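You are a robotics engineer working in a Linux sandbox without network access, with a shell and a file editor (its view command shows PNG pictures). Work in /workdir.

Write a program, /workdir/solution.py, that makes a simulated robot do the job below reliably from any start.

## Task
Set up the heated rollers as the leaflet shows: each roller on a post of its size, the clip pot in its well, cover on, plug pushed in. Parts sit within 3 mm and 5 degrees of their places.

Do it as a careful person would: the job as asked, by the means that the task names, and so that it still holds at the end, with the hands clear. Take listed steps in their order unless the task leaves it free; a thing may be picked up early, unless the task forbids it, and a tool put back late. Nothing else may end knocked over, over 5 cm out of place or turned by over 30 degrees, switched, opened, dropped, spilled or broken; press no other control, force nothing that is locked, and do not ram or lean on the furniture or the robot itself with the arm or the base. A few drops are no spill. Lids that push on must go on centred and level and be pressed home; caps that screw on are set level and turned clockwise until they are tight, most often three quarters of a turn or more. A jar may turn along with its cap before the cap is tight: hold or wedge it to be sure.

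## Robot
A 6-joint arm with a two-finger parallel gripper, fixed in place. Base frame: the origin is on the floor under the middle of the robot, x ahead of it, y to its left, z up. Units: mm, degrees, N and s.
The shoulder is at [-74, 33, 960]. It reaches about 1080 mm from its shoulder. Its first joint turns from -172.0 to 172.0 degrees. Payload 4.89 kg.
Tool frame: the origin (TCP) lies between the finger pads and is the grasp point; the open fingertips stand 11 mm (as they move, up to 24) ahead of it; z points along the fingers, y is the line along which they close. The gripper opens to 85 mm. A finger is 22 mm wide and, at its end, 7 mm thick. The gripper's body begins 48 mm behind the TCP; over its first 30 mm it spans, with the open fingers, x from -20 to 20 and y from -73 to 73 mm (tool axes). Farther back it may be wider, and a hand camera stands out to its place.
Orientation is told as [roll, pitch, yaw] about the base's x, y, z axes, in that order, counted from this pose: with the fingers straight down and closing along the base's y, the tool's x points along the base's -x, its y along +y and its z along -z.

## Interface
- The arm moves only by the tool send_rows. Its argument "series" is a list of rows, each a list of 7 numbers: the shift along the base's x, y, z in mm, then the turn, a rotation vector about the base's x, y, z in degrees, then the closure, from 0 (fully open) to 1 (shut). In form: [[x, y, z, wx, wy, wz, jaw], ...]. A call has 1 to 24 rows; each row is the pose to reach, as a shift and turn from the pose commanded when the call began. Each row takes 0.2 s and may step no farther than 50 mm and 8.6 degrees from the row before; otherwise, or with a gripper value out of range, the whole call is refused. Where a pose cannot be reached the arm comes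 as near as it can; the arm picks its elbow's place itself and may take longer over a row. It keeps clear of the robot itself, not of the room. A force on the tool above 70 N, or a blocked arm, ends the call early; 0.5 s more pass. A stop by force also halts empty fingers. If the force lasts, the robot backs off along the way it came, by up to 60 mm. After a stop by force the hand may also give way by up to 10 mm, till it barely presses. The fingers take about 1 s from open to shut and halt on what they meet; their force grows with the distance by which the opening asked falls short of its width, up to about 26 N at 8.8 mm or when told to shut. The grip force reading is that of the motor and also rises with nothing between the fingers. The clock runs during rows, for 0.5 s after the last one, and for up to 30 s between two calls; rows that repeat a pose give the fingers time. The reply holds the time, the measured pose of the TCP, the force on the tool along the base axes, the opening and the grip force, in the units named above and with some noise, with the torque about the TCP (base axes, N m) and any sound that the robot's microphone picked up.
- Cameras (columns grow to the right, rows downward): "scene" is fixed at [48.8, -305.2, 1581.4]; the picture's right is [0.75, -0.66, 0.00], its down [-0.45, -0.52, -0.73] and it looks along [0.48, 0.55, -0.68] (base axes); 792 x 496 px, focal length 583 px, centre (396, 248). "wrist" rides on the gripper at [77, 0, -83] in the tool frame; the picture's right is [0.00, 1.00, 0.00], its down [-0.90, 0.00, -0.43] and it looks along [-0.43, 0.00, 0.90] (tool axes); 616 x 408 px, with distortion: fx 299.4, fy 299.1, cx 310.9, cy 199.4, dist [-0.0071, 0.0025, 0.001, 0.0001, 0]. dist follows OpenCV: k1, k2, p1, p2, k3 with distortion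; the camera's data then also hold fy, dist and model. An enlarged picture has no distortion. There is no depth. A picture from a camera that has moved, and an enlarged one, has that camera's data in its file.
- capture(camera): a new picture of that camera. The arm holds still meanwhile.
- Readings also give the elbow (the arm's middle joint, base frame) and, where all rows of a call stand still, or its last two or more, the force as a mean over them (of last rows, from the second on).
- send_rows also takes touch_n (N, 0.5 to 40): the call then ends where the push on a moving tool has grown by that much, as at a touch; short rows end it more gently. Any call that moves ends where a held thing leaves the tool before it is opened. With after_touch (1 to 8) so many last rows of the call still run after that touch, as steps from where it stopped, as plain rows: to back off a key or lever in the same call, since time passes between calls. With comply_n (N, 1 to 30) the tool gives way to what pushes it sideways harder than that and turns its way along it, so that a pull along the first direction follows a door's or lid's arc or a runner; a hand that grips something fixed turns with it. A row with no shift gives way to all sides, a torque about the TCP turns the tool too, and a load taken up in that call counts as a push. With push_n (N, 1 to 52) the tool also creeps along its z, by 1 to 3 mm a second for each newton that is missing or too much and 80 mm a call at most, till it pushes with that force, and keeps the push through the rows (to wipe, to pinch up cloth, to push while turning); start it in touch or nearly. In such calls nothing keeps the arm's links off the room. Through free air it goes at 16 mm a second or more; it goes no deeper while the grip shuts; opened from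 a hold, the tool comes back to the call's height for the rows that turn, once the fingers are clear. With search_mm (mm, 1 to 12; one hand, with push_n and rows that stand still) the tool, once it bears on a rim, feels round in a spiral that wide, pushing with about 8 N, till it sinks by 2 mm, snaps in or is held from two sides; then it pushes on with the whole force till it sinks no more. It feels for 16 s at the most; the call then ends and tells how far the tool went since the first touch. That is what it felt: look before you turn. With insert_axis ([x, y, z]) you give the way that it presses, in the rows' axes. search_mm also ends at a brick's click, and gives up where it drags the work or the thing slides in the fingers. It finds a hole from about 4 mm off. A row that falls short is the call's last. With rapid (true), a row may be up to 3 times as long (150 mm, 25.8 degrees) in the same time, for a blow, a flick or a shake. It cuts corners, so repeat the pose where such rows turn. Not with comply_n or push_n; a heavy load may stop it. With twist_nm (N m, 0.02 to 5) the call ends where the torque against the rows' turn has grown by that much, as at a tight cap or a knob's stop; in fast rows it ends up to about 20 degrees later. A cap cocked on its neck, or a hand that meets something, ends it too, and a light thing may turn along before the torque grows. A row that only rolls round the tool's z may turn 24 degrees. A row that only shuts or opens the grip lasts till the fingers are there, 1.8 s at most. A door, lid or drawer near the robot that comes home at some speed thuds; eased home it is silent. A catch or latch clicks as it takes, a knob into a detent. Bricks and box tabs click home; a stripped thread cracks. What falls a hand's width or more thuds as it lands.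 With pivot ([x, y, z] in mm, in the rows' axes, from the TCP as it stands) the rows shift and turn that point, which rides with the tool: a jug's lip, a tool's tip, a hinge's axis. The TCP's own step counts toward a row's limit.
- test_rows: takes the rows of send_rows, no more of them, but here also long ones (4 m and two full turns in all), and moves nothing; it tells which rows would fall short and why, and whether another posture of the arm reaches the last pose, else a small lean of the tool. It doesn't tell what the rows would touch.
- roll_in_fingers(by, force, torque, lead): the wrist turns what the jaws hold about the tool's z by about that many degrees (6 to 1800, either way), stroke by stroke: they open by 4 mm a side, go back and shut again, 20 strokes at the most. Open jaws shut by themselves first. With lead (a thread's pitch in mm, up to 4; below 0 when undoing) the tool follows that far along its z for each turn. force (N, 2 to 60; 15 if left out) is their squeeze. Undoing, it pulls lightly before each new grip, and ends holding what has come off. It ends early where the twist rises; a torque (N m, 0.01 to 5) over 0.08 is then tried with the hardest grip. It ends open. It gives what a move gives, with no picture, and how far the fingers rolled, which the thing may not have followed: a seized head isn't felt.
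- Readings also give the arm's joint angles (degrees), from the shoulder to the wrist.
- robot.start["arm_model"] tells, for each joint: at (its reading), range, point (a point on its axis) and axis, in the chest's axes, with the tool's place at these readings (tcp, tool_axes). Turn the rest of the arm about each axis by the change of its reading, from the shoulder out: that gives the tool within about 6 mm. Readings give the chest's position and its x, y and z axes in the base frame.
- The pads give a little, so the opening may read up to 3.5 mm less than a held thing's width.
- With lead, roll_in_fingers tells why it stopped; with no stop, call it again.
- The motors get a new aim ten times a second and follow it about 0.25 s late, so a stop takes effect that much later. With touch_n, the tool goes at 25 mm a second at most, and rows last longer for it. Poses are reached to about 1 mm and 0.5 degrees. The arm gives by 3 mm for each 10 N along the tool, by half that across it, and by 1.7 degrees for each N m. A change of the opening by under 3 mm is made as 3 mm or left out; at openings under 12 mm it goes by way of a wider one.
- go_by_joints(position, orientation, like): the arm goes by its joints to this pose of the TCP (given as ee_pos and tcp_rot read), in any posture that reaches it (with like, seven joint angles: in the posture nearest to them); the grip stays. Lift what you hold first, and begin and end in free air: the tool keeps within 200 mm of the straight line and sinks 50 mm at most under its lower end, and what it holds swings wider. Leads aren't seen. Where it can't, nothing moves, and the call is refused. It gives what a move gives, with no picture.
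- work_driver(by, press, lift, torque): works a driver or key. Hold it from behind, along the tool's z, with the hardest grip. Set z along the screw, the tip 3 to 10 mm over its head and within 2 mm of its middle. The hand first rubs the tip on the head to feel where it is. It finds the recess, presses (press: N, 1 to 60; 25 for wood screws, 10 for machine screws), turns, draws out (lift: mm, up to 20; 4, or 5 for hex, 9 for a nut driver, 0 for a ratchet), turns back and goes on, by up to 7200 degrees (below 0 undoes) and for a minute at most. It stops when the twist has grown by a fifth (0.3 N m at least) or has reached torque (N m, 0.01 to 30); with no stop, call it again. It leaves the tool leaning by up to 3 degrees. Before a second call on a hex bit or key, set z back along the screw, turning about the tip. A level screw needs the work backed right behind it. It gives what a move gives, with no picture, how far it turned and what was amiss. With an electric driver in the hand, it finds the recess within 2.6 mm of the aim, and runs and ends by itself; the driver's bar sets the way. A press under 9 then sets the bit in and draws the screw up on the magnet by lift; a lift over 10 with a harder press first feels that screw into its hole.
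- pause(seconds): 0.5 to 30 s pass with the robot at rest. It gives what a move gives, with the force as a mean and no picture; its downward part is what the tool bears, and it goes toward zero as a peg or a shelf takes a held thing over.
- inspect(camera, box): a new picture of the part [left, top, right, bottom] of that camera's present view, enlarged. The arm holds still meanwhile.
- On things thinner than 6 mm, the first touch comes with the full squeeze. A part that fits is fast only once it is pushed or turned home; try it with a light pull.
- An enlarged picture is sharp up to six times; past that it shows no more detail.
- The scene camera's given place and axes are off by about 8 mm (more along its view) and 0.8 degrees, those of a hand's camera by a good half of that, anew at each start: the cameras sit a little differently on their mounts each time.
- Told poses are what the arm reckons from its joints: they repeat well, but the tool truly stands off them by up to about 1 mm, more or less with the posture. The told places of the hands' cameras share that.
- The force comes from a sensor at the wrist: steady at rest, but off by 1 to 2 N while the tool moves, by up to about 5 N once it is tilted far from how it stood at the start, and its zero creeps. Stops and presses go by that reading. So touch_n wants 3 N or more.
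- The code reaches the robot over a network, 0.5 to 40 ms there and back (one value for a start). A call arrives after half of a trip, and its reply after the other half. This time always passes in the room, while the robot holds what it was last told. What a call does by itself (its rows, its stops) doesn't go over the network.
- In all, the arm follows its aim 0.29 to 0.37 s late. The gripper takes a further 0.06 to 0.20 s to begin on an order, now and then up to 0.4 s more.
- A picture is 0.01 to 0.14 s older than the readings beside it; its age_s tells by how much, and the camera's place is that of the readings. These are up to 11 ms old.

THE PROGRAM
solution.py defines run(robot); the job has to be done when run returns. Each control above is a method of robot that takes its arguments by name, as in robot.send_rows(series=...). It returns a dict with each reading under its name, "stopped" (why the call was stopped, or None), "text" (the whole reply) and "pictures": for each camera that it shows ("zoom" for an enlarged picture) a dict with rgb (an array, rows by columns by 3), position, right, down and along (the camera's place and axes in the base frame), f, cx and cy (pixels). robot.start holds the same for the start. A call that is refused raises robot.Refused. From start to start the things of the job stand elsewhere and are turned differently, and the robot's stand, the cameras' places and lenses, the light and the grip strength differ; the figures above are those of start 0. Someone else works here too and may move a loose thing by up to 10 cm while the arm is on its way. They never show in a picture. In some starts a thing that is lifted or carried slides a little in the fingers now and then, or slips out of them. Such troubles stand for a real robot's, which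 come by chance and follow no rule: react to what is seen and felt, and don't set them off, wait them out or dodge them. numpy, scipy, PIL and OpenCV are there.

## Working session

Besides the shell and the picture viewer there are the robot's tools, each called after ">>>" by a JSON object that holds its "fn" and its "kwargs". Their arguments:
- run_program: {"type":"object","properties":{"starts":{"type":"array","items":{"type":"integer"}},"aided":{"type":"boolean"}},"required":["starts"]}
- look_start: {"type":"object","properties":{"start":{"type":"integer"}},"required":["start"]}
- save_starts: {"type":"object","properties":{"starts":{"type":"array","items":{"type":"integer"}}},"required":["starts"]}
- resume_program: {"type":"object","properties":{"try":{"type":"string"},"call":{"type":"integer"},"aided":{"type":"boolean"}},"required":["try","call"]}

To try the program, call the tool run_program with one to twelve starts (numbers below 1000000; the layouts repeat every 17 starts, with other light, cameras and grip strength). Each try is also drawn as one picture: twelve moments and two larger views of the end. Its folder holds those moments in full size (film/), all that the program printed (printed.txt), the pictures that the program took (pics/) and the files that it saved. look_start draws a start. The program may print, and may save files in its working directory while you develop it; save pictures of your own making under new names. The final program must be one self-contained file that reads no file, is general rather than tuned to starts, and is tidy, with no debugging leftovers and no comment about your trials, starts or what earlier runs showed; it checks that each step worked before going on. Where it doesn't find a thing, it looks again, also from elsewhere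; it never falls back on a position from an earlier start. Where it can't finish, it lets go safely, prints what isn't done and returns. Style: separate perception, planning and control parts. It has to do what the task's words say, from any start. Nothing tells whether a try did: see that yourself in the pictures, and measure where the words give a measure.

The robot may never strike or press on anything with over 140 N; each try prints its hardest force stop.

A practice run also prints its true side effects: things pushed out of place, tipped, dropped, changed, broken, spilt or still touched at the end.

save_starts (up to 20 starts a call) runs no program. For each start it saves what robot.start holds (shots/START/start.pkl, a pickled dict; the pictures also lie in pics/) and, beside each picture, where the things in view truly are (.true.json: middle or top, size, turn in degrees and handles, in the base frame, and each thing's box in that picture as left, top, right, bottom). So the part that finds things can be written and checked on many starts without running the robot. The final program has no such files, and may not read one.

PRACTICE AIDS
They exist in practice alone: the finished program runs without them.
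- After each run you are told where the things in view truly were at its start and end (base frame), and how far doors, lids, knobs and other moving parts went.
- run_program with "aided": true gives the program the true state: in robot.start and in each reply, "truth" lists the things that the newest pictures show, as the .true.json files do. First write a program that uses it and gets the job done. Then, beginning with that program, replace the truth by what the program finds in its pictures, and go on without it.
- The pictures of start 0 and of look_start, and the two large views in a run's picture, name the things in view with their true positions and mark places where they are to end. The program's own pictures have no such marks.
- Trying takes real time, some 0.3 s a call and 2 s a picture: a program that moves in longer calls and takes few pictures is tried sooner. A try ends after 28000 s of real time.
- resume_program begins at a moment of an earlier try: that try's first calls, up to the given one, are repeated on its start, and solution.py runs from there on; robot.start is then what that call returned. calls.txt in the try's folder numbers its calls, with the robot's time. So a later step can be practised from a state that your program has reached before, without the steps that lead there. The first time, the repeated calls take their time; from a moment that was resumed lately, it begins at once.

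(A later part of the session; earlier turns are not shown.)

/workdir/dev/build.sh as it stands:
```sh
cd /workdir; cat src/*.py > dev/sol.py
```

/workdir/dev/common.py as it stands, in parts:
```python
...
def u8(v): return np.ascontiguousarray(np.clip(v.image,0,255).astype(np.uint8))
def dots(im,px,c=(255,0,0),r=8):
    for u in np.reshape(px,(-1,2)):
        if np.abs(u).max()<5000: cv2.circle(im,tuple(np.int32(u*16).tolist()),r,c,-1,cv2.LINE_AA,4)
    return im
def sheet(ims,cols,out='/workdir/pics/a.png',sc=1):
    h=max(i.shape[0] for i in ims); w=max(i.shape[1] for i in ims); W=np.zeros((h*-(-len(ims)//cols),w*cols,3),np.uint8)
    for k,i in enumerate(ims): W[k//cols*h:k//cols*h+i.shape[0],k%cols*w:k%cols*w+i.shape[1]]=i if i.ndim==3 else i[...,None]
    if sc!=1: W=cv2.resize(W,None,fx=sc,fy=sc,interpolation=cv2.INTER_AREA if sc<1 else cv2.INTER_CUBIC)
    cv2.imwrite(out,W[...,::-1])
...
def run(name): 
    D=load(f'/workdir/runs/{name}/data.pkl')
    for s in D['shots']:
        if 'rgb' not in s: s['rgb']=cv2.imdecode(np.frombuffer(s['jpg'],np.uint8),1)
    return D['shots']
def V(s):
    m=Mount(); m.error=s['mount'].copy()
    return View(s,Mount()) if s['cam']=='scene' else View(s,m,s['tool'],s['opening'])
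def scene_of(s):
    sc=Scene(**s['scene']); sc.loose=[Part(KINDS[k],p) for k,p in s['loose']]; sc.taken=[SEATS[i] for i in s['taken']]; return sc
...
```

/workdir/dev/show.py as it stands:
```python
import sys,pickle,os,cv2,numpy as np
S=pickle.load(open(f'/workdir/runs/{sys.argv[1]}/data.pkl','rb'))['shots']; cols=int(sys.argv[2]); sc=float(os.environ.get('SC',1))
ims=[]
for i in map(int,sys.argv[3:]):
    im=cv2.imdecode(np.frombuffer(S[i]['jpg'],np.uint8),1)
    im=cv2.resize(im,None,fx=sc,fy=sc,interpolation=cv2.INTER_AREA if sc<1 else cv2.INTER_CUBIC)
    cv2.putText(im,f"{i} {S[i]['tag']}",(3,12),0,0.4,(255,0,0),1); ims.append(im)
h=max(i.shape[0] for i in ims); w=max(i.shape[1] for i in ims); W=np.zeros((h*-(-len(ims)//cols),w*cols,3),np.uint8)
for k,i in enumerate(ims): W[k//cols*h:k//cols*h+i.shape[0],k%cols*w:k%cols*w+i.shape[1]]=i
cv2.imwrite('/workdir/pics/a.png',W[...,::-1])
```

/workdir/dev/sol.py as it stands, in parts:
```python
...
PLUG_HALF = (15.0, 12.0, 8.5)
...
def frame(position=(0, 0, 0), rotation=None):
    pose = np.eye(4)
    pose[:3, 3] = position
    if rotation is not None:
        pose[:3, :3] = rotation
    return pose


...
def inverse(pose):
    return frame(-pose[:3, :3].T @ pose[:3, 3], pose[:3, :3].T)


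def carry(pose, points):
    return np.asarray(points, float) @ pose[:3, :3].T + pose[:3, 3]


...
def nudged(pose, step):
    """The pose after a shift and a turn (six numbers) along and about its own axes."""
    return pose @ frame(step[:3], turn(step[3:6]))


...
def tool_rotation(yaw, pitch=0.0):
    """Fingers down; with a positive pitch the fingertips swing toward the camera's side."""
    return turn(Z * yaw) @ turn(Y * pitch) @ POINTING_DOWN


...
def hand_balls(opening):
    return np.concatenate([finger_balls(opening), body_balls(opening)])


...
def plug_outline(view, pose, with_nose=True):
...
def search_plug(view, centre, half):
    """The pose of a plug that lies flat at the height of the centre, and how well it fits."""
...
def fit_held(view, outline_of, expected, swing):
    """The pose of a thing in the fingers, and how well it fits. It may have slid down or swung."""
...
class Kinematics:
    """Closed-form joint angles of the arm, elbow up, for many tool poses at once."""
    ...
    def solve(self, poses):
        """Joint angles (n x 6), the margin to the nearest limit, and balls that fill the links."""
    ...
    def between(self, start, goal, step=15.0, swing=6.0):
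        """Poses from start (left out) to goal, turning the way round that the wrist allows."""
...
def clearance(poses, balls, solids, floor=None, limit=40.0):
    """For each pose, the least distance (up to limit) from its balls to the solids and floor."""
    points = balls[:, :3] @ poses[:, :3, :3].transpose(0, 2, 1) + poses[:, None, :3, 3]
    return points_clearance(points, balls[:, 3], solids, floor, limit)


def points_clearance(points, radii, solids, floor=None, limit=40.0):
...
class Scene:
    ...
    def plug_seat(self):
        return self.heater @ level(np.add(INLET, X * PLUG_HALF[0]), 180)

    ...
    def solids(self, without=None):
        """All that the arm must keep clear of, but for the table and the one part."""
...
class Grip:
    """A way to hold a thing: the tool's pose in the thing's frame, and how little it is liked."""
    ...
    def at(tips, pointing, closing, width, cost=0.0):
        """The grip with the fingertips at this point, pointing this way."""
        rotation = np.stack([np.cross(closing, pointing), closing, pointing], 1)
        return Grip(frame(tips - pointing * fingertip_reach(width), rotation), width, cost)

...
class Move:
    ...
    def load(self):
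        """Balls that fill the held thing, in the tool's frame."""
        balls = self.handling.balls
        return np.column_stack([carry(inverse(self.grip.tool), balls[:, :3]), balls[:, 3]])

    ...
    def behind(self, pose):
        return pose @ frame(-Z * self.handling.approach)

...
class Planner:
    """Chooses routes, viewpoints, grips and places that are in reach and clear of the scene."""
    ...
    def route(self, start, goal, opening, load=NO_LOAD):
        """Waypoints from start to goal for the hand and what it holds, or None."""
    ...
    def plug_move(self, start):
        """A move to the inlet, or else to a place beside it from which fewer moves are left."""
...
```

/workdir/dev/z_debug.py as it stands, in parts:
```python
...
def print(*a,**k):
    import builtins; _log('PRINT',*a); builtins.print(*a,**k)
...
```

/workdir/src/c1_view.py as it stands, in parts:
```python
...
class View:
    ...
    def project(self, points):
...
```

>>> {"fn": "resume_program", "kwargs": {"try": "012_start177", "call": 232, "aided": true}}

```text
start 177: the program ran to its end; ended at 421 s after 19 calls; force stops 0; side effects: hr plug is still touched; picture: runs/013_start177/film.png
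truly, at the start (base frame, mm): large hair roller middle [669.0, -72.0, 779.0], turned -143.0 degrees; large hair roller middle [682.0, -141.0, 779.0], turned -90.0 degrees; large hair roller middle [538.0, -195.0, 779.0], turned 103.0 degrees; large hair roller middle [616.0, -208.0, 779.0], turned -90.0 degrees; medium hair roller middle [467.0, -105.0, 771.0], turned 61.0 degrees; medium hair roller middle [603.0, -322.0, 776.0], turned -85.0 degrees; medium hair roller middle [707.0, -292.0, 779.0], turned -173.0 degrees; medium hair roller middle [600.0, -262.0, 779.0], turned -9.0 degrees; small hair roller middle [610.0, -153.0, 779.0], turned -50.0 degrees; small hair roller middle [530.0, -276.0, 779.0], turned -3.0 degrees; small hair roller middle [749.0, -50.0, 779.0], turned 172.0 degrees; small hair roller middle [559.0, -326.0, 775.0], turned -103.0 degrees; clip pot middle [750.0, -200.0, 778.0], turned 65.0 degrees; roller cover middle [671.0, -838.0, 791.0], turned 178.0 degrees; heater plug middle [754.0, -710.0, 748.0], turned 90.0 degrees; roller board middle [655.0, -175.0, 744.0], turned -90.0 degrees
truly, at the end (base frame, mm): large hair roller middle [652.0, -489.0, 829.0], turned -173.0 degrees; large hair roller middle [651.0, -544.0, 829.0], turned -90.0 degrees; large hair roller middle [651.0, -432.0, 829.0], turned 88.0 degrees; large hair roller middle [651.0, -377.0, 829.0], turned -75.0 degrees; medium hair roller middle [603.0, -377.0, 829.0], turned -102.0 degrees; medium hair roller middle [603.0, -433.0, 829.0], turned -24.0 degrees; small hair roller middle [558.0, -489.0, 829.0], turned -19.0 degrees; small hair roller middle [558.0, -432.0, 829.0], turned 126.0 degrees; small hair roller middle [557.0, -376.0, 829.0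], turned -42.0 degrees; clip pot middle [605.0, -598.0, 820.0], turned 20.0 degrees; roller cover middle [605.0, -490.0, 841.0], turned 90.0 degrees; heater plug middle [562.0, -709.0, 749.0], turned 91.0 degrees; roller heater middle [605.0, -490.0, 793.0], turned -90.0 degrees; heater cord middle [859.0, -739.0, 774.0]
grip [10.4 -0.1 24.4] [-0.5  0.  -0.9] [ 0.9 -0.  -0.5]
start [224.  -45.4   7.5] 90 90.0
new [-4.7  0.  20. ] [ 0.1 -0.  -1. ] [ 1.  -0.   0.1]
up [225.  -46.4  31.5] 127 90.0
20 None [  3.4  -0.6 -21.5] [ 0.3 -0.2  5.5] [-0.05, -0.19, 0.0] 24.1
17 None [  2.5  -0.3 -18.6] [-2.2 -1.3  9.4] [-0.07, -0.14, -0.02] 24.1
14 None [  3.2  -1.3 -15.7] [-3.5 -1.5 11.6] [-0.1, -0.08, -0.04] 24.1
mid [226.  -47.4  20.5] 125 90.0
11 None [  2.1  -0.1 -13.8] [-6.3 -0.7 16.8] [-0.1, 0.0, -0.02] 24.1
8 None [  1.9  -0.1 -10.9] [-6.8  0.  22.9] [0.1, -0.04, 0.0] 24.1
mid [225.  -46.4  16.5] 118 90.0
6 None [  1.7  -0.4 -10.1] [-10.1   1.7  29.1] [0.0, -0.05, 0.02] 24.1
4 None [ 2.3 -1.  -6.5] [-13.6   1.6  35.2] [-0.07, 0.22, 0.0] 24.1
2 None [ 1.2 -0.7 -2.9] [-15.2  -0.8  36.7] [-0.02, 0.16, 0.01] 24.1
mid [225.  -47.4   9.5] 98 90.0
0 None [-0.6 -0.4  0.3] [-14.4  -1.6  36.4] [0.01, 0.15, -0.02] 24.1
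down [225.  -46.4   6.5] 91 90.0
lifted [219.  -42.5   7.5] 90 91.0
```

```bash
cd /workdir && python3 dev/show.py 013_start177 3 0 1 2 3 5 6; tail -5 runs/013_start177/log.txt; python3 - <<'E'
import pickle,numpy as np
S=pickle.load(open('/workdir/runs/013_start177/data.pkl','rb'))['shots']
for s in S: print(s['tool'][:3,3],s['opening'])
E
```

```text
 419.9 #5 tr
 419.9 PRINT down [225.  -46.4   6.5] 91 90.0
 421.0 #6 tr
 421.0 PRINT lifted [219.  -42.5   7.5] 90 91.0
 421.0 real 29 cpu 1
[ 554.  -714.9  774.4] 24.1
[ 569.2 -715.5  796.5] 24.1
[ 568.  -716.3  786. ] 24.1
[ 568.6 -715.1  781.1] 24.1
[ 568.3 -715.7  773. ] 24.1
[ 569.7 -715.4  769.6] 24.1
[ 573.5 -709.6  770. ] 24.1
```

View /workdir/pics/a.png

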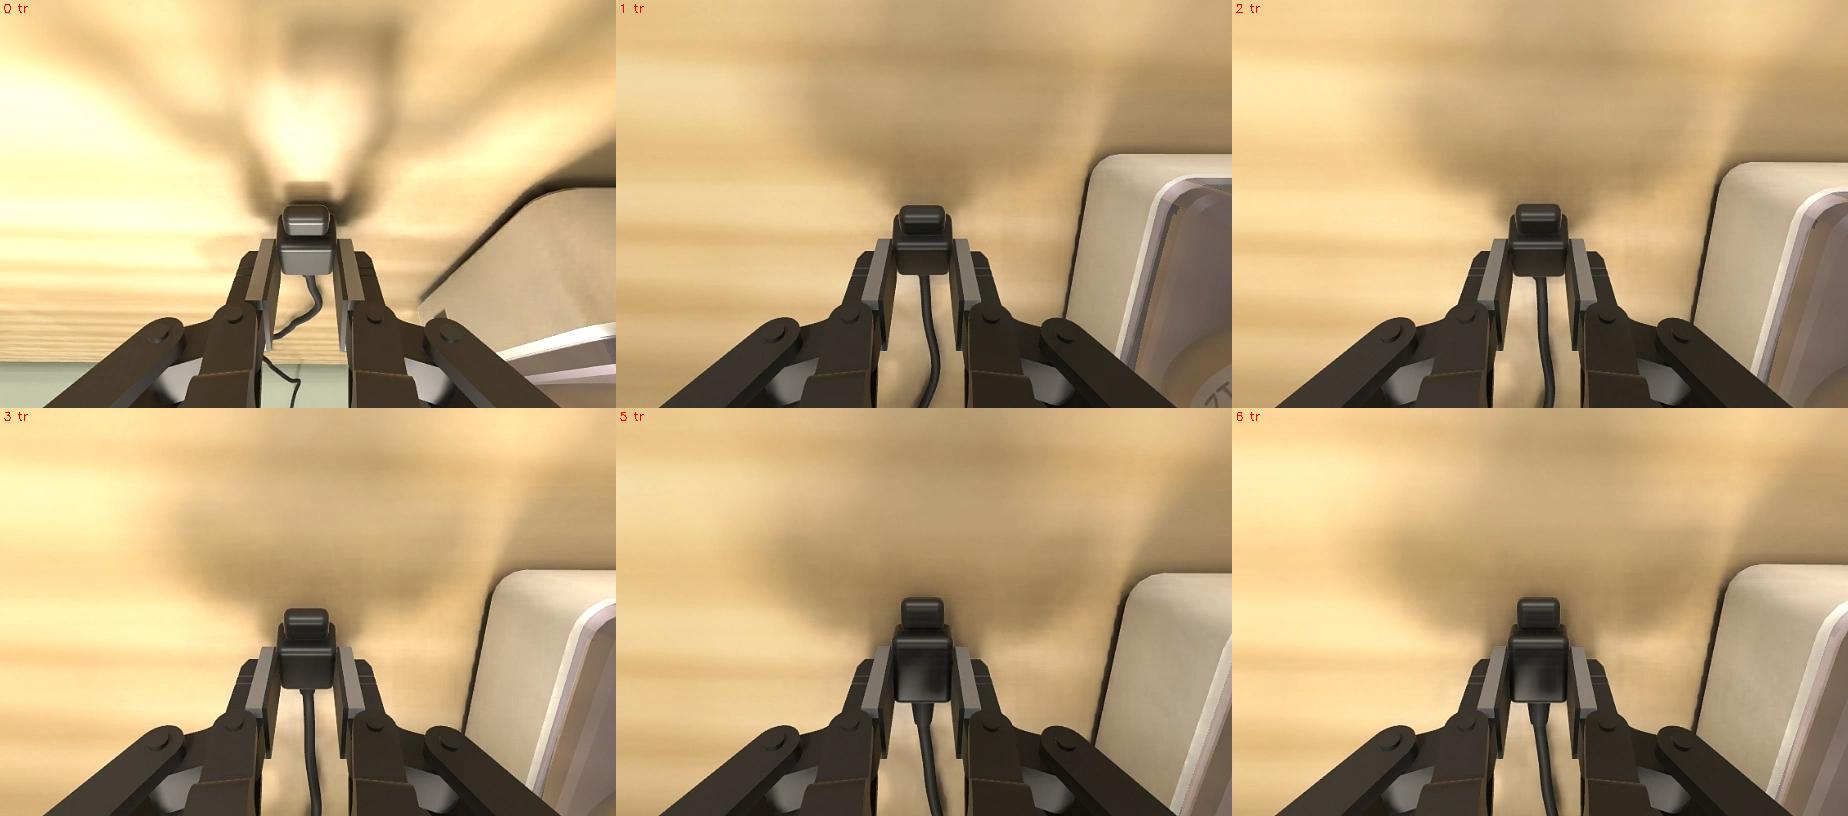

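```bash
cd /workdir/dev && cat > t5.py <<'E'
from common import *
S=run('012_start177'); st=load('/workdir/runs/012_start177/data.pkl')['start']
K=Kinematics(st)
for i in (58,64,):
    s=S[i]; sc=scene_of(s); v=V(s); cam=inverse(v.tool)@v.told
    pl=Planner(K,cam,sc); 
    pose,share=search_plug(v,carry(sc.heater,(220,110,0)),170)
    sc.loose_plug=pose
    mv=pl.plug_move(s['tool']); goal=mv.behind(mv.pick)
    P=K.between(s['tool'],goal,12); so=sc.solids()
    j,m,links=K.solve(P)
    print(i,carry(inverse(sc.heater),s['tool'][:3,3]),carry(inverse(sc.heater),goal[:3,3]))
    print(' margin',m); print(' hand',clearance(P,hand_balls(85),so,sc.table)); print(' links',points_clearance(links,np.full(links.shape[1],59),so,sc.table))
    print(pl.route(s['tool'],goal,85) is not None)
E
python3 t5.py
```

```text
58 [185.06 118.6  154.96] [220.23 128.15  61.2 ]
 margin [  4.12 -12.   -12.   -12.   -12.   -12.   -12.   -12.   -12.   -12.   -12.   -12.   -12.   -12.   -12.   -12.   -12.   -12.   -12.   -12.     1.55   9.55  15.35]
 hand [21.37 17.71 14.39 11.67  9.96  8.63  8.73 10.49 12.4  14.11 15.63 12.4   8.44  4.95  2.79  2.93  4.14  5.21  6.05  6.22  6.36  5.65  5.02]
 links [40. 40. 40. 40. 40. 40. 40. 40. 40. 40. 40. 40. 40. 40. 40. 40. 40. 40. 40. 40. 40. 40. 40.]
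False
64 [185.18 119.24 154.96] [203.68 127.51  59.1 ]
 margin [  2.81 -12.   -12.   -12.   -12.   -12.   -12.   -12.   -12.   -12.   -12.   -12.   -12.   -12.   -12.   -12.   -12.   -12.   -12.    -0.14   8.48]
 hand [20.44 15.75 11.4   7.89  5.72  5.18  6.59  7.81  8.73  9.54  8.17  5.09  1.81  1.08  3.34  5.37  6.8   7.72  8.4   8.11  8.29]
 links [40. 40. 40. 40. 40. 40. 40. 40. 40. 40. 40. 40. 40. 40. 40. 40. 40. 40. 40. 40. 40.]
False
```

```bash
cd /workdir/dev && cat > t6.py <<'E'
from common import *
S=run('012_start177'); st=load('/workdir/runs/012_start177/data.pkl')['start']
print(st['arm_model']['range'])
K=Kinematics(st); s=S[61]; sc=scene_of(s); v=V(s); cam=inverse(v.tool)@v.told; pl=Planner(K,cam,sc)
def grip(yaw,lean,back=1.5,height=2.5):
    _, closing, pointing = tool_rotation(yaw, lean if yaw else -lean).T
    tips = np.array([-back, 0, height - PLUG_HALF[2] + 11 * abs(pointing[0])])
    return Grip.at(tips, pointing, closing, 24)
for back in (0,1.5,5):
  for h in (2.5,5,7,9):
    o=[]
    for l in (2.5,5,7.5,10,12.5):
        g=grip(180,l,back,h).tool; a=(sc.plug_seat@g)[None]; b=(nudged(sc.plug_seat,(-18,0,0,0,0,0))@g)[None]
        o.append(f"{l}: c{clearance(a,hand_balls(24),sc.solids())[0]:5.1f}/{clearance(a,hand_balls(38),sc.solids())[0]:4.1f} e{K.solve(b)[0][0,2]:4.1f}")
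    print(back,h,*o)
print(K.solve(np.stack([sc.plug_seat@grip(y,7.5).tool for y in (180,0)]))[0])
print(K.solve(np.stack([sc.loose_plug@grip(y,-30).tool for y in (180,0)]))[0])
for h in (2.5,7):
  for l in (-40,-35,-30,-25):
    a=(sc.loose_plug@grip(180,l,1.5,h).tool)[None]; print(h,l,K.solve(a)[0][0,2],clearance(a,hand_balls(38),sc.solids(),sc.table), clearance(a@frame(-Z*32),hand_balls(38),sc.solids(),sc.table))
E
python3 t6.py
```

```text
[[-170.0, 170.0], [-95.0, 112.0], [0.0, 0.0], [2.0, 164.0], [-66.0, 273.0], [-170.0, 170.0], [-175.0, 175.0]]
0 2.5 2.5: c -6.8/-6.8 e33.3 5: c -3.1/-3.1 e28.2 7.5: c  0.3/ 0.3 e22.1 10: c  3.0/ 3.2 e13.1 12.5: c  4.3/ 4.5 e 0.0
0 5 2.5: c -4.3/-4.3 e33.1 5: c -1.0/-0.9 e28.1 7.5: c  1.0/ 1.1 e21.9 10: c  3.0/ 3.2 e12.8 12.5: c  4.3/ 4.5 e 0.0
0 7 2.5: c -3.0/-3.0 e33.1 5: c -1.0/-0.9 e28.0 7.5: c  1.0/ 1.1 e21.7 10: c  3.0/ 3.2 e12.6 12.5: c  4.3/ 4.5 e 0.0
0 9 2.5: c -3.0/-3.0 e33.0 5: c -1.0/-0.9 e27.9 7.5: c  1.0/ 1.1 e21.6 10: c  3.0/ 3.2 e12.3 12.5: c  4.3/ 4.5 e 0.0
1.5 2.5 2.5: c -6.8/-6.8 e32.7 5: c -3.1/-3.1 e27.6 7.5: c  0.3/ 0.3 e21.2 10: c  3.5/ 3.5 e11.6 12.5: c  5.8/ 6.0 e 0.0
1.5 5 2.5: c -4.3/-4.3 e32.6 5: c -0.6/-0.6 e27.4 7.5: c  2.5/ 2.6 e21.0 10: c  4.5/ 4.7 e11.3 12.5: c  5.8/ 6.0 e 0.0
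1.5 7 2.5: c -2.3/-2.3 e32.5 5: c  0.5/ 0.6 e27.3 7.5: c  2.5/ 2.6 e20.8 10: c  4.5/ 4.7 e11.0 12.5: c  5.8/ 6.0 e 0.0
1.5 9 2.5: c -1.5/-1.5 e32.4 5: c  0.5/ 0.6 e27.2 7.5: c  2.5/ 2.6 e20.7 10: c  4.5/ 4.7 e10.7 12.5: c  5.8/ 6.0 e 0.0
5 2.5 2.5: c -6.8/-6.8 e31.3 5: c -3.1/-3.1 e25.9 7.5: c  0.3/ 0.3 e19.0 10: c  3.5/ 3.5 e 6.8 12.5: c  6.4/ 6.4 e 0.0
5 5 2.5: c -4.3/-4.3 e31.2 5: c -0.6/-0.6 e25.8 7.5: c  2.8/ 2.8 e18.8 10: c  6.0/ 6.0 e 6.2 12.5: c  8.9/ 8.9 e 0.0
5 7 2.5: c -2.3/-2.3 e31.1 5: c  1.4/ 1.4 e25.7 7.5: c  4.8/ 4.8 e18.6 10: c  8.0/ 8.0 e 5.6 12.5: c  9.3/ 9.5 e 0.0
5 9 2.5: c -0.3/-0.3 e31.0 5: c  3.4/ 3.4 e25.5 7.5: c  6.0/ 6.1 e18.4 10: c  8.0/ 8.2 e 5.0 12.5: c  9.3/ 9.5 e 0.0
[[ -58.68   70.06   30.03   93.68   86.1    31.21]
 [ -58.68   70.06   30.03   93.68   86.1  -148.79]]
[[-59.82  80.68  20.54 117.34  64.35 -56.28]
 [-59.82  80.68  20.54 117.34  64.35 123.72]]
2.5 -40 32.43719496907169 [3.46] [8.02]
2.5 -35 27.63048693149249 [3.52] [8.03]
2.5 -30 20.541791288875686 [3.58] [8.76]
2.5 -25 5.988966807868948 [3.63] [14.]
7 -40 32.54984941613215 [7.96] [8.02]
7 -35 27.701417067571906 [8.02] [8.03]
7 -30 20.565059593312913 [8.08] [8.76]
7 -25 5.855378542738198 [8.13] [14.05]
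```

```bash
cd /workdir && grep -n "PRINT\|TAKE" runs/012_start186/log.txt | cut -c1-200; echo; awk '/TAKE cover/{f=1} f' runs/012_start186/log.txt | cut -c1-220
```

```text
25:  34.5 TAKE large roller [-280.7   11.4   39. ] home [55.2 46.3 89. ] slant 0 tilt 0 cost 0.3
37:  56.3 TAKE large roller [-343.8   62.    39. ] home [-0.8 46.3 89. ] slant 0 tilt 0 cost 0.1
54: 103.3 TAKE large roller [-259.5 -113.9   19. ] aside [-285.7  -38.7   39. ] slant 45 tilt 45 cost 9.0
61: 128.9 TAKE large roller [-285.9  -38.1   39. ] home [-56.8  46.3  89. ] slant 0 tilt 0 cost 0.2
77: 167.8 TAKE large roller [-486.8  -25.6   19. ] aside [-120. -150.   19.] slant 105 tilt 16 cost 9.1
89: 220.0 TAKE large roller [-120.5 -151.2   19. ] aside [-120. -195.   31.] slant 60 tilt 30 cost 6.8
96: 244.1 TAKE large roller [-120.4 -194.6   31. ] home [-112.8   46.3   89. ] slant 0 tilt 0 cost 0.6
108: 264.8 TAKE medium roller [-214.6   77.8   39. ] home [55.2 -2.7 89. ] slant 0 tilt 0 cost 0.1
120: 286.6 TAKE medium roller [-214.6   11.5   39. ] home [-56.8  -2.7  89. ] slant 0 tilt 0 cost 0.5
132: 306.9 TAKE medium roller [-415.9 -135.1   31. ] home [-0.8 -2.7 89. ] slant 0 tilt 0 cost 1.8
144: 327.3 TAKE medium roller [-347.4   -2.7   39. ] home [-112.8   -2.7   89. ] slant 0 tilt 0 cost 2.0
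156: 347.7 TAKE small roller [-349.   -54.1   39. ] home [ 55.2 -47.6  89. ] slant 0 tilt 0 cost 0.1
168: 368.8 TAKE small roller [-186.4  -50.9   39. ] home [ -0.8 -47.6  89. ] slant 0 tilt 0 cost 0.1
180: 389.6 TAKE small roller [-282.5   95.1   39. ] home [-56.8 -47.6  89. ] slant 0 tilt 0 cost 0.2
197: 435.2 TAKE small roller [-140.   139.8   12.5] aside [-226.3  141.2   20.5] slant 90 tilt 2 cost 7.5
209: 480.7 TAKE small roller [-225.5  142.    20.5] aside [-256.2  111.1   20.5] slant 90 tilt 7 cost 7.6
219: 515.6 TAKE small roller [-257.7  114.9   20.5] aside [-286.2   81.1   39. ] slant 60 tilt 30 cost 14.8
226: 540.8 TAKE small roller [-286.6   80.8   39. ] home [-112.8  -47.6   89. ] slant 0 tilt 0 cost 0.8
238: 560.0 TAKE clip pot [-369.   165.3   38. ] aside [-346.   140.8   38. ] slant 30 tilt 30 cost 3.3
245: 583.6 TAKE clip pot [-347.5  141.7   38. ] home [109.   0.  80.] slant 15 tilt 15 cost 2.2
260: 613.0 TAKE cover [399.1  15.9  -0. ] home [ 0.   0.  49.5] slant 0 tilt 0 cost 2.1
280: 641.2 TAKE plug [221.5 154.9   8.5] home [160.  30.  24.] slant 20 tilt 20 cost 11.3
304: 695.5 PRINT Looking again: the plug does not snap in.
315: 716.8 TAKE plug [241.7 144.7   8.6] home [160.  30.  24.] slant 20 tilt 20 cost 10.8
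327: 746.4 PRINT Done: rollers and pot seated, cover on, plug in.

 613.0 TAKE cover [399.1  15.9  -0. ] home [ 0.   0.  49.5] slant 0 tilt 0 cost 2.1
 618.1    send 16 {'touch_n': 6.0}  F [ 0.5 -0.6  0.8] [399.2  16.4 108.5] 
 621.1    took 16.1
 625.0 #78 line_up
 625.0    fit held [ 0.1 -0.   5.4] [ 0. -0. -0.] share 0.60
 625.0    fit track_heater [-0.1 -0.2  0. ] [0.  0.  0.1] share 0.67
 626.3 #79 line_up
 626.3    fit held [-0.  -0.2  0. ] [0.  0.  0.1] share 0.60
 626.3    fit track_heater [0.1 0.1 0. ] [0. 0. 0.] share 0.69
 629.7    send 6 {'touch_n': 7.0}  F [ 0.5 -0.1 -2.7] [ -0.5   0.2 161.3] 
 631.4    send 5 {'touch_n': 10.0}  F [ 0.   0.1 -0.5] [ -0.5   0.1 158.6] 
 631.4    release, off [-0.3 -0.3  4.8] [ 0.1 -0.1 -0.1]
 634.4 #80 put_cover_on
 634.4    fit cover_is_on [0.2 0.5 0.1] [-0.   0.1  0.2] share 0.73
 636.4 #81 look_at_inlet
 636.4    fit track_heater [ 0.1 -0.2 -0. ] [0. 0. 0.] share 0.52
 636.4    fit plug_is_in [-0.7 -0.5  0. ] [ 0.   0.  -0.2] share 0.04
 638.5 #82 find_plug
 641.2 #83 sight_thing
 641.2    fit sight_thing [ 0.   0.5 -0.6] [ 0.   0.  -0.3] share 0.87
 641.2 TAKE plug [221.5 154.9   8.5] home [160.  30.  24.] slant 20 tilt 20 cost 11.3
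 644.8    send 8 {'touch_n': 6.0}  F [ 1.  -0.5  0.8] [221.4 164.6  29. ] 
 647.2    took 24.0
 650.5 #84 push_home
 650.5    fit held [-0.5  0.1  2.6] [-0.  1.  0.] share 0.80
 653.8    send 12 {'touch_n': 6.0}  F [ 0.9 -0.6 -0.5] [188.2  30.2  47.2] 
 655.9    send 7 {'touch_n': 10.0}  F [-0.2 -2.9 -3.8] [177.5  29.7  45.8] 
 658.2    send 8 {'touch_n': 25.0}  F [  2.7 -12.8  -9.5] [172.3  31.1  46.1] 
 660.1    send 6 {'touch_n': 25.0}  F [  2.1  -8.8 -11. ] [164.3  28.8  46.9] 
 661.4    send 3 {'touch_n': 25.0}  F [  2.6  -9.5 -10.8] [162.5  29.9  47.2] 
 663.8 #85 push_home
 663.8    fit held [ 0.2 -0.  -1. ] [ 0.  -1.5 -0. ] share 0.96
 667.0    send 12 {'touch_n': 6.0}  F [ 0.3 -0.4 -0.2] [187.9  30.5  46.2] 
 672.4    send 7 {'touch_n': 10.0}  F [ 0.7 -0.4 -0.6] [177.4  29.8  46.4] 
 674.7    send 8 {'touch_n': 25.0}  F [ -5.7 -10.3   5.6] [171.8  30.5  47.4] 
 676.4    send 5 {'touch_n': 25.0}  F [-1.  -9.7  1.7] [165.3  29.9  46.2] 
 677.7    send 3 {'touch_n': 25.0}  F [ -1.9 -14.3   1.2] [164.4  29.8  46.3] 
 680.1 #86 push_home
 680.1    fit held [-0.1  0.3  0.6] [-0.  -2.5  0. ] share 0.90
 683.4    send 12 {'touch_n': 6.0}  F [ 0.8 -1.  -0.4] [188.6  29.8  45.9] 
 688.7    send 7 {'touch_n': 10.0}  F [ 0.3 -0.7 -0.5] [177.1  29.5  46.7] 
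 690.8    send 7 {'touch_n': 25.0}  F [ -2.6 -12.9  -0.2] [173.4  29.8  47.2] 
 692.7    send 6 {'touch_n': 25.0}  F [  1.6 -18.6   3.5] [168.7  30.1  48.1] 
 694.4    send 5 {'touch_n': 25.0}  F [  1.7 -18.1   2.7] [163.4  30.7  46.2] 
 695.5 PRINT Looking again: the plug does not snap in.
 701.1    send 8 {'touch_n': 4.0}  F [ 0.3 -0.6  3.5] [222.1 165.8  29.4] 
 701.1    release, off [-54.1 136.2  -4.4] [ 35.3  -0.3 -83.3]
 707.2 #87 look_at_inlet
 707.2    fit track_heater [-6.7 -3.5 -0. ] [ 0.   0.  -0.7] share 0.12
 710.4 #88 review_heater
 710.4    fit track_heater [ 1.6 -1.6 -0. ] [ 0.   0.  -0.2] share 0.10
 710.4    fit plug_is_in [-1.2 -0.8  0. ] [ 0.   0.  -0.3] share 0.10
 713.0 #89 find_plug
 716.8 #90 sight_thing
 716.8    fit sight_thing [-0.8  0.5 -0.4] [ 0.  0. -1.] share 0.67
 716.8 TAKE plug [241.7 144.7   8.6] home [160.  30.  24.] slant 20 tilt 20 cost 10.8
 720.5    send 8 {'touch_n': 6.0}  F [ 0.2 -0.5  0.8] [248.3 151.7  28.7] 
 722.9    took 24.0
 725.2 #91 push_home
 725.2    fit held [-0.2  0.1  0.9] [-0.  -0.2  0. ] share 0.91
 728.4    send 12 {'touch_n': 6.0}  F [ 0.8 -0.5 -0.2] [188.4  30.6  45.4] 
 733.8    send 7 {'touch_n': 10.0}  F [-0.3 -2.8 -2.8] [177.9  29.7  44.4] 
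 736.1    send 8 {'touch_n': 25.0}  F [ -0.7 -12.1  -4.7] [170.6  30.2  44.5] ['heard: snap']
 736.1    release, off [-0.9  0.2  0.6] [ 0.1 -0.5  0.2]
 746.4 #92 look_at_inlet
 746.4    fit track_heater [-0.3 -0.   0. ] [ 0.   0.  -0.1] share 0.60
 746.4    fit plug_is_in [-0.  -0.8  0. ] [0.  0.  0.7] share 0.58
 746.4 PRINT Done: rollers and pot seated, cover on, plug in.
 746.4 real 1255 cpu 56
```

```bash
cd /workdir && for f in runs/011_start*/log.txt runs/012_start*/log.txt; do echo "== $f"; awk '/TAKE plug/{f=1} f' $f | grep -E "fit held|touch_n': (10|25)|sight_thing .*share|track_heater|plug_is_in" | cut -c8-150 | sed 's/stopped in row.*as much a/STOP/; s/{.touch_n.: //' ; done 2>&1 | grep -v "012_start177" | head -120
```

```text
== runs/011_start0/log.txt
   fit held [-0.6 -0.1  1.7] [ 0.   0.3 -0. ] share 0.87
   send 7 10.0}  F [ 0.  -4.1 -5.1] [177.2  30.   45.7] 
   send 8 25.0}  F [  0.1 -11.3  -7.7] [170.4  29.3  45.6] ['heard: snap']
   fit track_heater [-0.4 -0.3  0. ] [ 0.   0.  -0.1] share 0.72
   fit plug_is_in [-0.4 -0.7 -0. ] [ 0.   0.  -0.2] share 0.58
== runs/011_start14/log.txt
   fit held [-0.8 -0.   1.5] [ 0.   0.7 -0. ] share 0.83
   send 7 10.0}  F [ 1.2 -3.8 -0.1] [176.6  29.9  46.1] 
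   send 8 25.0}  F [ -0.2 -12.   -1. ] [170.3  29.9  46. ] ['heard: snap']
   fit track_heater [-0.3 -0.2  0. ] [ 0.   0.  -0.3] share 0.45
   fit track_heater [-0.1 -0.3  0. ] [ 0.   0.  -0.2] share 0.76
   fit plug_is_in [ 0.2 -0.2 -0. ] [0.  0.  0.4] share 0.58
== runs/011_start2/log.txt
   fit held [-0.2 -0.5  0.2] [ 0.1 -0.3 -0.1] share 0.96
   send 7 10.0}  F [-3.1 -5.1 -0.5] [178.4  30.6  44.6] 
   send 9 25.0}  F [  0.4 -10.9  -4.4] [169.6  30.4  44.7] ['heard: snap']
   fit track_heater [-0.7  0.2  0. ] [ 0.   0.  -0.1] share 0.68
   fit plug_is_in [-0.2 -0.3 -0. ] [ 0.   0.  -0.4] share 0.62
== runs/011_start4/log.txt
   fit held [-0.3 -0.1  0.3] [ 0.   0.6 -0. ] share 0.93
   send 7 10.0}  F [-0.8 -4.  -1.6] [177.1  29.8  44.6] 
   send 8 25.0}  F [ -1.9 -13.4  -3.9] [170.4  29.8  44.6] ['heard: snap']
   fit track_heater [-0.2 -0.1  0. ] [ 0.   0.  -0.1] share 0.50
   fit track_heater [-0.4  1.   0. ] [ 0.   0.  -0.2] share 0.86
   fit plug_is_in [-0.7  0.2 -0. ] [0.  0.  0.9] share 0.60
== runs/011_start7/log.txt
== runs/011_start8/log.txt
   fit held [ 0.1 -0.1 -0.4] [ 0.  -1.2 -0. ] share 0.87
   send 7 10.0}  F [ 0.6 -5.1 -0.3] [177.5  29.8  44. ] 
   send 8 25.0}  F [ -1.6 -14.6  -3. ] [170.9  30.   44.2] ['heard: snap']
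   fit track_heater [-0.6  0.1  0. ] [ 0.   0.  -0.2] share 0.71
   fit plug_is_in [-0.8 -0.4 -0. ] [0.  0.  0.5] share 0.60
== runs/012_start171/log.txt
   fit held [ 0.1 -0.3 -0.9] [ 0.   0.2 -0.1] share 0.91
   send 7 10.0}  F [-0.6 -3.7  1.7] [177.3  30.2  45. ] 
   send 8 25.0}  F [ -2.  -12.2   3.2] [170.8  30.1  45.3] ['heard: snap']
   fit track_heater [0.2 0.3 0. ] [ 0.   0.  -0.4] share 0.52
   fit plug_is_in [-0.4 -0.6 -0. ] [ 0.   0.  -0.2] share 0.63
== runs/012_start173/log.txt
   fit held [-0.3 -0.   1.3] [ 0.  -0.1 -0. ] share 0.83
   send 7 10.0} STOP F [-0.3 -0.2 -1. ] [182.9  30.9  45.3] 
   fit held [-0.  -0.1  0.1] [ 0.   0.2 -0. ] share 0.89
   send 7 10.0}  F [ 0.  -3.9 -3.9] [177.8  30.1  44.8] 
   send 8 25.0}  F [ -0.9 -14.   -7.1] [171.2  30.1  44.9] ['heard: snap']
   fit track_heater [-0.8 -0.5  0. ] [ 0.  0. -0.] share 0.55
   fit plug_is_in [-0.4 -0.5 -0. ] [0.  0.  0.6] share 0.60
== runs/012_start175/log.txt
   fit held [-0.6 -0.1  3.2] [ 0.   0.5 -0.1] share 0.79
   send 7 10.0} STOP F [ 1.3 -0.9 -0.3] [184.   30.6  46.8] 
   fit held [-0.1  0.1  0.2] [ 0.  -0.6 -0. ] share 0.83
   send 7 10.0} STOP F [ 1.2 -0.1 -0.2] [184.9  30.2  48.3] 
   send 7 25.0}  F [ 2.5 -9.8 -6.7] [171.6  29.4  45.4] ['heard: snap']
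   fit track_heater [-0.6 -0.9 -0. ] [ 0.   0.  -0.4] share 0.58
   fit plug_is_in [-0.2 -1.1  0. ] [0.  0.  0.8] share 0.58
== runs/012_start176/log.txt
   fit held [-0.6 -0.2  2.9] [ 0.1  0.2 -0.1] share 0.88
   send 7 10.0} STOP F [ 0.5 -1.5 -0.2] [184.7  29.9  47.9] 
   fit held [ 0.2 -0.2 -1.2] [ 0.   0.1 -0. ] share 0.87
   send 7 10.0}  F [-1.2 -3.3 -4. ] [177.7  30.2  45. ] 
   send 8 25.0}  F [  2.  -12.4  -9.5] [171.2  30.6  45.3] ['heard: snap']
   fit track_heater [-0.3  0.7  0. ] [0. 0. 0.] share 0.58
   fit plug_is_in [-0.4 -0.4 -0. ] [0.  0.  0.5] share 0.60
   fit track_heater [ 0.3 -0.1 -0. ] [0.  0.  0.3] share 0.81
   fit plug_is_in [-1.4  0.6 -0. ] [0.  0.  0.2] share 0.15
   fit track_heater [-0.2  0.2  0. ] [ 0.   0.  -0.2] share 0.90
   fit plug_is_in [-0.6 -0.1 -0. ] [0. 0. 0.] share 0.12
   fit track_heater [ 0.3 -0.5  0. ] [0.  0.  0.3] share 0.91
   fit plug_is_in [-0.9  0.2 -0. ] [0.  0.  0.1] share 0.13
   fit track_heater [-0.4  0.7  0. ] [ 0.   0.  -0.3] share 0.92
   fit plug_is_in [-0.7 -0.1  0. ] [0. 0. 0.] share 0.13
   fit track_heater [ 0.6 -0.4  0. ] [0.  0.  0.2] share 0.90
   fit plug_is_in [-1.2  0.  -0. ] [0.  0.  0.2] share 0.13
   fit track_heater [-0.6  0.2  0. ] [ 0.   0.  -0.2] share 0.86
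   fit plug_is_in [-0.9 -0.2 -0. ] [0. 0. 0.] share 0.13
== runs/012_start179/log.txt
   fit held [-0.2  0.1  1. ] [-0.  -0.6  0. ] share 0.93
   send 7 10.0}  F [ 2.9 -2.3 -4.1] [177.8  30.1  44.8] 
   send 8 25.0}  F [  3.1 -12.   -8.7] [171.3  29.7  44.6] ['heard: snap']
   fit track_heater [-0.7 -0.1  0. ] [ 0.   0.  -0.2] share 0.53
   fit plug_is_in [-0.5 -0.3 -0. ] [0.  0.  0.2] share 0.58
== runs/012_start180/log.txt
   fit held [-0.  -0.3  0.2] [ 0.1  0.2 -0.1] share 0.96
   send 7 10.0}  F [ 1.8 -1.9 -1.2] [176.9  30.   45.4] 
   send 8 25.0}  F [ 0.3 -7.9  1.5] [170.5  30.5  45.3] ['heard: snap']
   fit track_heater [-0.8  0.3  0. ] [ 0.   0.  -0.1] share 0.66
   fit plug_is_in [-0.4 -0.1 -0. ] [0.  0.  0.1] share 0.56
== runs/012_start181/log.txt
   fit held [ 0.1 -0.  -0.6] [ 0.  -0.9 -0. ] share 0.78
   send 7 10.0}  F [-0.3 -4.4 -1.2] [178.5  29.6  43.9] 
   send 9 25.0}  F [ -3.2 -19.3   0. ] [172.4  29.9  44.2] ['heard: snap']
   fit track_heater [-0.4 -0.1  0. ] [ 0.   0.  -0.2] share 0.55
   fit plug_is_in [-1.7 -0.  -0. ] [ 0.  0. -0.] share 0.60
== runs/012_start182/log.txt
   fit held [-0.1 -0.4  0.5] [ 0.1 -0.5 -0.1] share 0.77
   send 7 10.0}  F [ 1.4 -2.1 -4.6] [176.4  29.9  43.3] 
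   send 9 25.0}  F [10.2 -7.6 -7. ] [168.8  31.1  43.7] ['heard: snap']
   fit track_heater [-0.5  0.4 -0. ] [0. 0. 0.] share 0.56
   fit plug_is_in [-0.2 -0.4 -0. ] [0.  0.  0.2] share 0.58
== runs/012_start183/log.txt
   fit held [-0.  -0.4  0.1] [ 0.1  0.5 -0.1] share 0.98
   send 7 10.0}  F [-0.5 -2.8 -0.4] [177.4  30.2  44.9] 
   send 8 25.0}  F [ -0.4 -10.1   1.4] [170.4  30.1  45.2] ['heard: snap']
   fit track_heater [-0.4 -0.   0. ] [ 0.   0.  -0.2] share 0.65
   fit plug_is_in [-0.2 -1.   0. ] [0.  0.  0.7] share 0.60
== runs/012_start185/log.txt
   fit held [-0.4 -0.6  1.9] [ 0.1  0.3 -0.1] share 0.85
   send 6 10.0} STOP F [ 0.  -0.1 -0.6] [182.2  30.4  45.9] 
   fit held [-0.1  0.   0.6] [-0.  -0.7  0. ] share 0.80
   send 7 10.0} STOP F [ 0.9 -1.7 -0.9] [183.9  30.8  47.4] 
   send 6 25.0}  F [-1.7 -7.9 -5.6] [170.6  30.   44.6] ['heard: snap']
   fit track_heater [-0.5 -0.4  0. ] [0. 0. 0.] share 0.57
   fit plug_is_in [-0.1 -0.6 -0. ] [0.  0.  0.3] share 0.54
== runs/012_start186/log.txt
   fit held [-0.5  0.1  2.6] [-0.  1.  0.] share 0.80
   send 7 10.0}  F [-0.2 -2.9 -3.8] [177.5  29.7  45.8] 
   send 8 25.0}  F [  2.7 -12.8  -9.5] [172.3  31.1  46.1] 
   send 6 25.0}  F [  2.1  -8.8 -11. ] [164.3  28.8  46.9] 
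   send 3 25.0}  F [  2.6  -9.5 -10.8] [162.5  29.9  47.2] 
   fit held [ 0.2 -0.  -1. ] [ 0.  -1.5 -0. ] share 0.96
```

```bash
cd /workdir/dev && cat > t7.py <<'E'
from common import *
ims=[]
for name in ('012_start186','012_start175','012_start176','012_start185','012_start173','012_start183'):
    S=run(name); s=[s for s in S if s['tag']=='push_home'][0]; v=V(s)
    e=v.tool@inverse(s['held'][1]); p,sh=fit_held(v,plug_outline,e,4.0)
    t=[t for t in s['truth'] if 'plug' in t['name']][0]
    print(name,carry(p,(6.5,0,0))-np.array(t['centre']),carry(e,(6.5,0,0))-np.array(t['centre']),sh,t['tilt'],t['size'])
    k=4; im=cv2.resize(u8(v),None,fx=k,fy=k,interpolation=cv2.INTER_CUBIC)
    im=np.uint8(255*(im/255.)**0.6)
    for P,c in((p,(255,0,0)),(e,(0,255,0))): dots(im,(v.project(carry(P,plug_outline(v,P).points))+0.5)*k-0.5,c,20)
    c=np.int32(v.project(carry(e,(3,0,0))[None])[0]*k); ims.append(im[c[1]-230:c[1]+230,c[0]-200:c[0]+200])
sheet(ims,3)
E
python3 t7.py; sed -n 1,260p ../src/c1_view.py
```

```text
012_start186 [ 0.11  0.73 -0.78] [ 0.07  0.69 -0.03] 0.782608695652174 90 [24.0, 17.0, 43.0]
012_start175 [-0.39 -0.82 -1.95] [-0.3  -1.19  1.01] 0.7916666666666666 91 [24.0, 17.0, 43.0]
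012_start176 [ 0.21 -1.3  -2.5 ] [ 0.47 -1.81  0.37] 0.875 90 [24.0, 17.0, 43.0]
012_start185 [-0.59 -1.02 -1.68] [-0.01 -1.32  0.19] 0.8043478260869565 92 [24.0, 17.0, 43.0]
012_start173 [-0.33 -1.2  -0.79] [-0.29 -1.35  0.54] 0.8260869565217391 90 [24.0, 17.0, 43.0]
012_start183 [ 0.32 -0.79  0.66] [ 0.8  -0.89  0.61] 0.9782608695652174 89 [24.0, 17.0, 43.0]


# ======================================================================================
# Perception
# ======================================================================================

class Mount:
    """How a camera truly sits: a shift and a turn from where it is said to be."""

    def __init__(self):
        self.error = np.zeros(6)


class View:
    """One picture and the camera that took it."""

    def __init__(self, picture, mount, tool=None, opening=None):
        axes = np.stack([picture["right"], picture["down"], picture["along"]], 1)
        self.told = frame(picture["position"], Rotation.from_matrix(axes).as_matrix())
        self.mount, self.tool, self.opening = mount, tool, opening
        self.focal = np.array([picture["f"], picture.get("fy", picture["f"])], float)
        self.centre = np.array([picture["cx"], picture["cy"]], float) - 0.5
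        self.distortion = np.array(picture.get("dist", np.zeros(5)), float)
        self.image = cv2.GaussianBlur(picture["rgb"].astype(np.float32), (0, 0), 0.7)
        self.size = np.array(self.image.shape[1::-1])
        self._cached = (None, None)

    @property
    def pose(self):
        key = self.mount.error.tobytes()
        if key != self._cached[0]:
            self._cached = (key, nudged(self.told, self.mount.error))
        return self._cached[1]

    @property
    def eye(self):
        return self.pose[:3, 3]

    def project(self, points):
        local = (np.asarray(points) - self.eye) @ self.pose[:3, :3]
        depth = np.maximum(local[..., 2], 1e-3)
        x, y = np.clip(local[..., 0] / depth, -3, 3), np.clip(local[..., 1] / depth, -3, 3)
        k1, k2, p1, p2, k3 = self.distortion
        r = np.minimum(x * x + y * y, 2.5)
        gain = 1 + r * (k1 + r * (k2 + r * k3))
        return np.stack([x * gain + 2 * p1 * x * y + p2 * (r + 2 * x * x),
                         y * gain + 2 * p2 * x * y + p1 * (r + 2 * y * y)],
                        -1) * self.focal + self.centre

    def on_level(self, pixels, height):
        """Where the rays through these pixels meet the level plane at this height."""
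        flat = (np.asarray(pixels, float) - self.centre) / self.focal
        flat = cv2.undistortPoints(flat.reshape(-1, 1, 2), np.eye(3), self.distortion)[:, 0]
        rays = np.column_stack([flat, np.ones(len(flat))]) @ self.pose[:3, :3].T
        return self.eye + rays * ((height - self.eye[2]) / np.minimum(rays[:, 2:], -1e-3))

    def scale(self, point):
        """Pixels to the millimetre at this point."""
        return self.focal[0] / max((point - self.eye) @ self.pose[:3, 2], 1.0)

    @staticmethod
    def sample(layer, pixels):
        flat = np.ascontiguousarray(pixels, np.float32).reshape(-1, 2)
        rows = -(-len(flat) // 1024)
        padded = np.resize(flat, (rows, 1024, 2))
        values = cv2.remap(layer, padded, None, cv2.INTER_LINEAR)
        return values.reshape(rows * 1024, -1)[:len(flat)].reshape(
            pixels.shape[:-1] + layer.shape[2:])

    @cached_property
    def clear(self):
        """1 where the picture shows the room, 0 on the hand's own fingers and at the border."""
        mask = np.ones(self.image.shape[:2], np.uint8)
        if self.tool is not None:
            fingers = carry(self.tool, finger_balls(self.opening)[:, :3])
            for finger in np.split(self.project(fingers), 2):
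                cv2.fillConvexPoly(mask, cv2.convexHull(finger.astype(np.int32)), 0)
            for *place, radius in body_balls(self.opening):
                if place[2] > -85:
                    point = carry(self.tool, place)
                    cv2.circle(mask, tuple(self.project(point).astype(int).tolist()),
                               int(1.4 * radius * self.scale(point)), 0, -1)
        margin = 2 * round(self.focal[0] / 150) + 1
        mask = cv2.erode(mask, np.ones((margin, margin)))
        mask[[0, -1]] = mask[:, [0, -1]] = 0
        return mask.astype(np.float32)

    @cached_property
    def hsv(self):
        return cv2.split(cv2.cvtColor(self.image / 255, cv2.COLOR_RGB2HSV))

    def with_hue(self, kind):
        return ramp(np.abs(wrap(self.hsv[0] - kind.hue)), kind.hue_range + 4, kind.hue_range - 4)

    @cached_property
    def colours(self):
        """For each kind of part, how surely each pixel has its colour."""
        _, saturation, value = self.hsv
        lit = ramp(value, 0.06, 0.1) * self.clear
        return {kind: lit * self.with_hue(kind) * ramp(saturation - kind.saturation, -0.05, 0.05)
                for kind in KINDS}

    def glare(self, kind):
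        """How surely each pixel is so bright that it may have lost this kind's colour."""
        _, saturation, value = self.hsv
        return ramp(value, 0.82, 0.92) * np.maximum(self.with_hue(kind), ramp(saturation, 0.15, 0.1))

    def unmasked(self):
        """The same view with the fingers left in."""
        other = copy.copy(self)
        other.clear = np.ones_like(self.clear)
        return other

    def hiding(self, solids, margin=2.0):
        """The same view without what these solids cover."""
        other = copy.copy(self)
        other.clear = self.clear * (1 - self.covered_by(solids, margin))
        other.__dict__.pop("colours", None)
        return other

    def covered_by(self, solids, margin):
        mask = np.zeros(self.image.shape[:2], np.uint8)
        for solid in solids:
            corners = solid.corners(margin)
            if np.all((corners - self.eye) @ self.pose[:3, 2] > 0):
                pixels = np.round(self.project(corners)).astype(np.int32)
                cv2.fillConvexPoly(mask, cv2.convexHull(pixels), 1)
        return mask

    def sees(self, points):
        return self.sample(self.clear, self.project(points)) > 0.99


@dataclass(eq=False)
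class Outline:
    """Points on a thing's edges in its own frame: the way the edge runs, the way out across
    it, and the mix of red, green and blue that rises on the way out."""
    points: np.ndarray
    along: np.ndarray
    outward: np.ndarray
    rise: np.ndarray

    @staticmethod
    def of(points, along, outward, rise):
        return Outline(*(np.array(np.broadcast_to(a, np.shape(points)), float)
                         for a in (points, along, outward, rise)))

    @staticmethod
    def line(start, end, outward, rise, count):
        return Outline.of(np.linspace(start, end, count), unit(np.subtract(end, start)),
                          outward, rise)

    @staticmethod
    def circle(centre, radius, rise, count=24):
        spokes = ring(1.0, 0.0, count)
        return Outline.of(centre + radius * spokes, np.cross(Z, spokes), spokes, rise)

    @staticmethod
    def rectangle(centre, half, corner, rise, spacing):
        sides = []
        for out, along in ((X, Y), (-X, Y), (Y, X), (-Y, X)):
            middle = centre + out * (np.abs(out[:2]) @ half)
            reach = along[:2] @ half - corner
            sides.append(Outline.line(middle - reach * along, middle + reach * along, out, rise,
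                                      max(3, round(2 * reach / spacing))))
        return Outline.join(sides)

    @staticmethod
    def box(centre, half, rounding, rise, eye, spacing, corner=0.0):
        """The silhouette of a box with rounded edges; rounder upright corners are left out."""
        core, eye = np.subtract(half, rounding), eye - centre
        lines = [Outline.of(np.zeros((0, 3)), X, Y, rise)]
        for axis, p, q in itertools.product(range(2 if corner else 3), (1, -1), (1, -1)):
            along, first, second = np.roll(np.eye(3), -axis, 0) * np.array([[1], [p], [q]])
            middle = (first + second) * core
            if ((eye - middle) @ first > rounding) != ((eye - middle) @ second > rounding):
                out = unit(np.cross(along, eye - middle))
                out *= np.sign(out @ (first + second))
                middle = centre + middle + rounding * out
                reach = (core[axis] - corner - 0.5) * along
                lines.append(Outline.line(middle - reach, middle + reach, out, rise,
                                          max(3, round(2 * core[axis] / spacing))))
        return Outline.join(lines)

    @staticmethod
    def join(outlines):
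        return Outline(*(np.concatenate(arrays) for arrays in zip(*(
            (o.points, o.along, o.outward, o.rise) for o in outlines))))

    def only(self, keep):
        return Outline(self.points[keep], self.along[keep], self.outward[keep], self.rise[keep])

    def moved(self, pose):
        return Outline(carry(pose, self.points), self.along @ pose[:3, :3].T,
                       self.outward @ pose[:3, :3].T, self.rise)


BRIGHTER = np.ones(3) / 3
WARMER = np.array([0.7, 0.0, -0.7])
LESS_VIOLET = np.array([0.0, 1.2, -1.2])


@dataclass(eq=False)
class Edges:
    """Where the points of an outline were found in one view."""
    view: View
    points: np.ndarray
    pixels: np.ndarray
    normals: np.ndarray
    weight: float
    sought: int

    def errors(self, pose):
        """In pixels of the plain picture, however much this one is enlarged."""
        apart = self.view.project(carry(pose, self.points)) - self.pixels
        return (apart * self.normals).sum(1) * self.weight


def find_edges(view, outline, pose, reach, least=4.0):
    """Looks across each point of the outline, so many plain pixels each way, for its edge."""
    placed = outline.moved(pose)
    pixels = view.project(placed.points)
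    along = unit(view.project(placed.points + 0.1 * placed.along) - pixels)
    normals = np.stack([along[:, 1], -along[:, 0]], 1)
    out = view.project(placed.points + 0.1 * placed.outward) - pixels
    normals *= np.where((normals * out).sum(1) < 0, -1, 1)[:, None]
    zoom = max(1.0, view.focal[0] / 450)
    offsets = np.arange(-math.ceil(2 * reach * zoom) - 2, math.ceil(2 * reach * zoom) + 3) / 2
    probes = pixels[:, None] + normals[:, None] * offsets[:, None]
    profile = (view.sample(view.image, probes) * placed.rise[:, None]).sum(2)
    slope = profile[:, 2:] - profile[:, :-2]
    slope *= view.sample(view.clear, probes)[:, 1:-1] > 0.99
    before, here, after = slope[:, :-2], slope[:, 1:-1], slope[:, 2:]
    nearness = 1 - 0.5 * (offsets[2:-2] / offsets[-2]) ** 2
    peaks = np.where((here >= before) & (here >= after), here * nearness, 0)
    rows, best = np.arange(len(pixels)), peaks.argmax(1)
    before, here, after = before[rows, best], here[rows, best], after[rows, best]
    fraction = 0.25 * (before - after) / np.minimum(before - 2 * here + after, -1e-6)
    found = pixels + normals * (offsets[best + 2] + np.clip(fraction, -0.5, 0.5))[:, None]
    visible = view.sample(view.clear, pixels) > 0.99
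    good = visible & (peaks[rows, best] > least / zoom)
    return Edges(view, outline.points[good], found[good], normals[good], 1 / zoom,
                 int(visible.sum()))


def solve_robustly(errors, count, spread):
    """The step that makes the errors least; errors far beyond the spread count for little."""
    step = np.zeros(count)
    for _ in range(4):
        now = errors(step)
        slopes = np.stack([errors(step + 1e-3 * axis) - now for axis in np.eye(count)], 1) / 1e-3
        change = np.zeros(count)
        for _ in range(5):
            weighted = slopes.T / (1 + ((now + slopes @ change) / spread) ** 2)
            weighted[:, -count:] = slopes.T[:, -count:]
            change = -np.linalg.solve(weighted @ slopes, weighted @ now)
        step += change
        if np.abs(change).max() < 0.02:
            break
    return step
```

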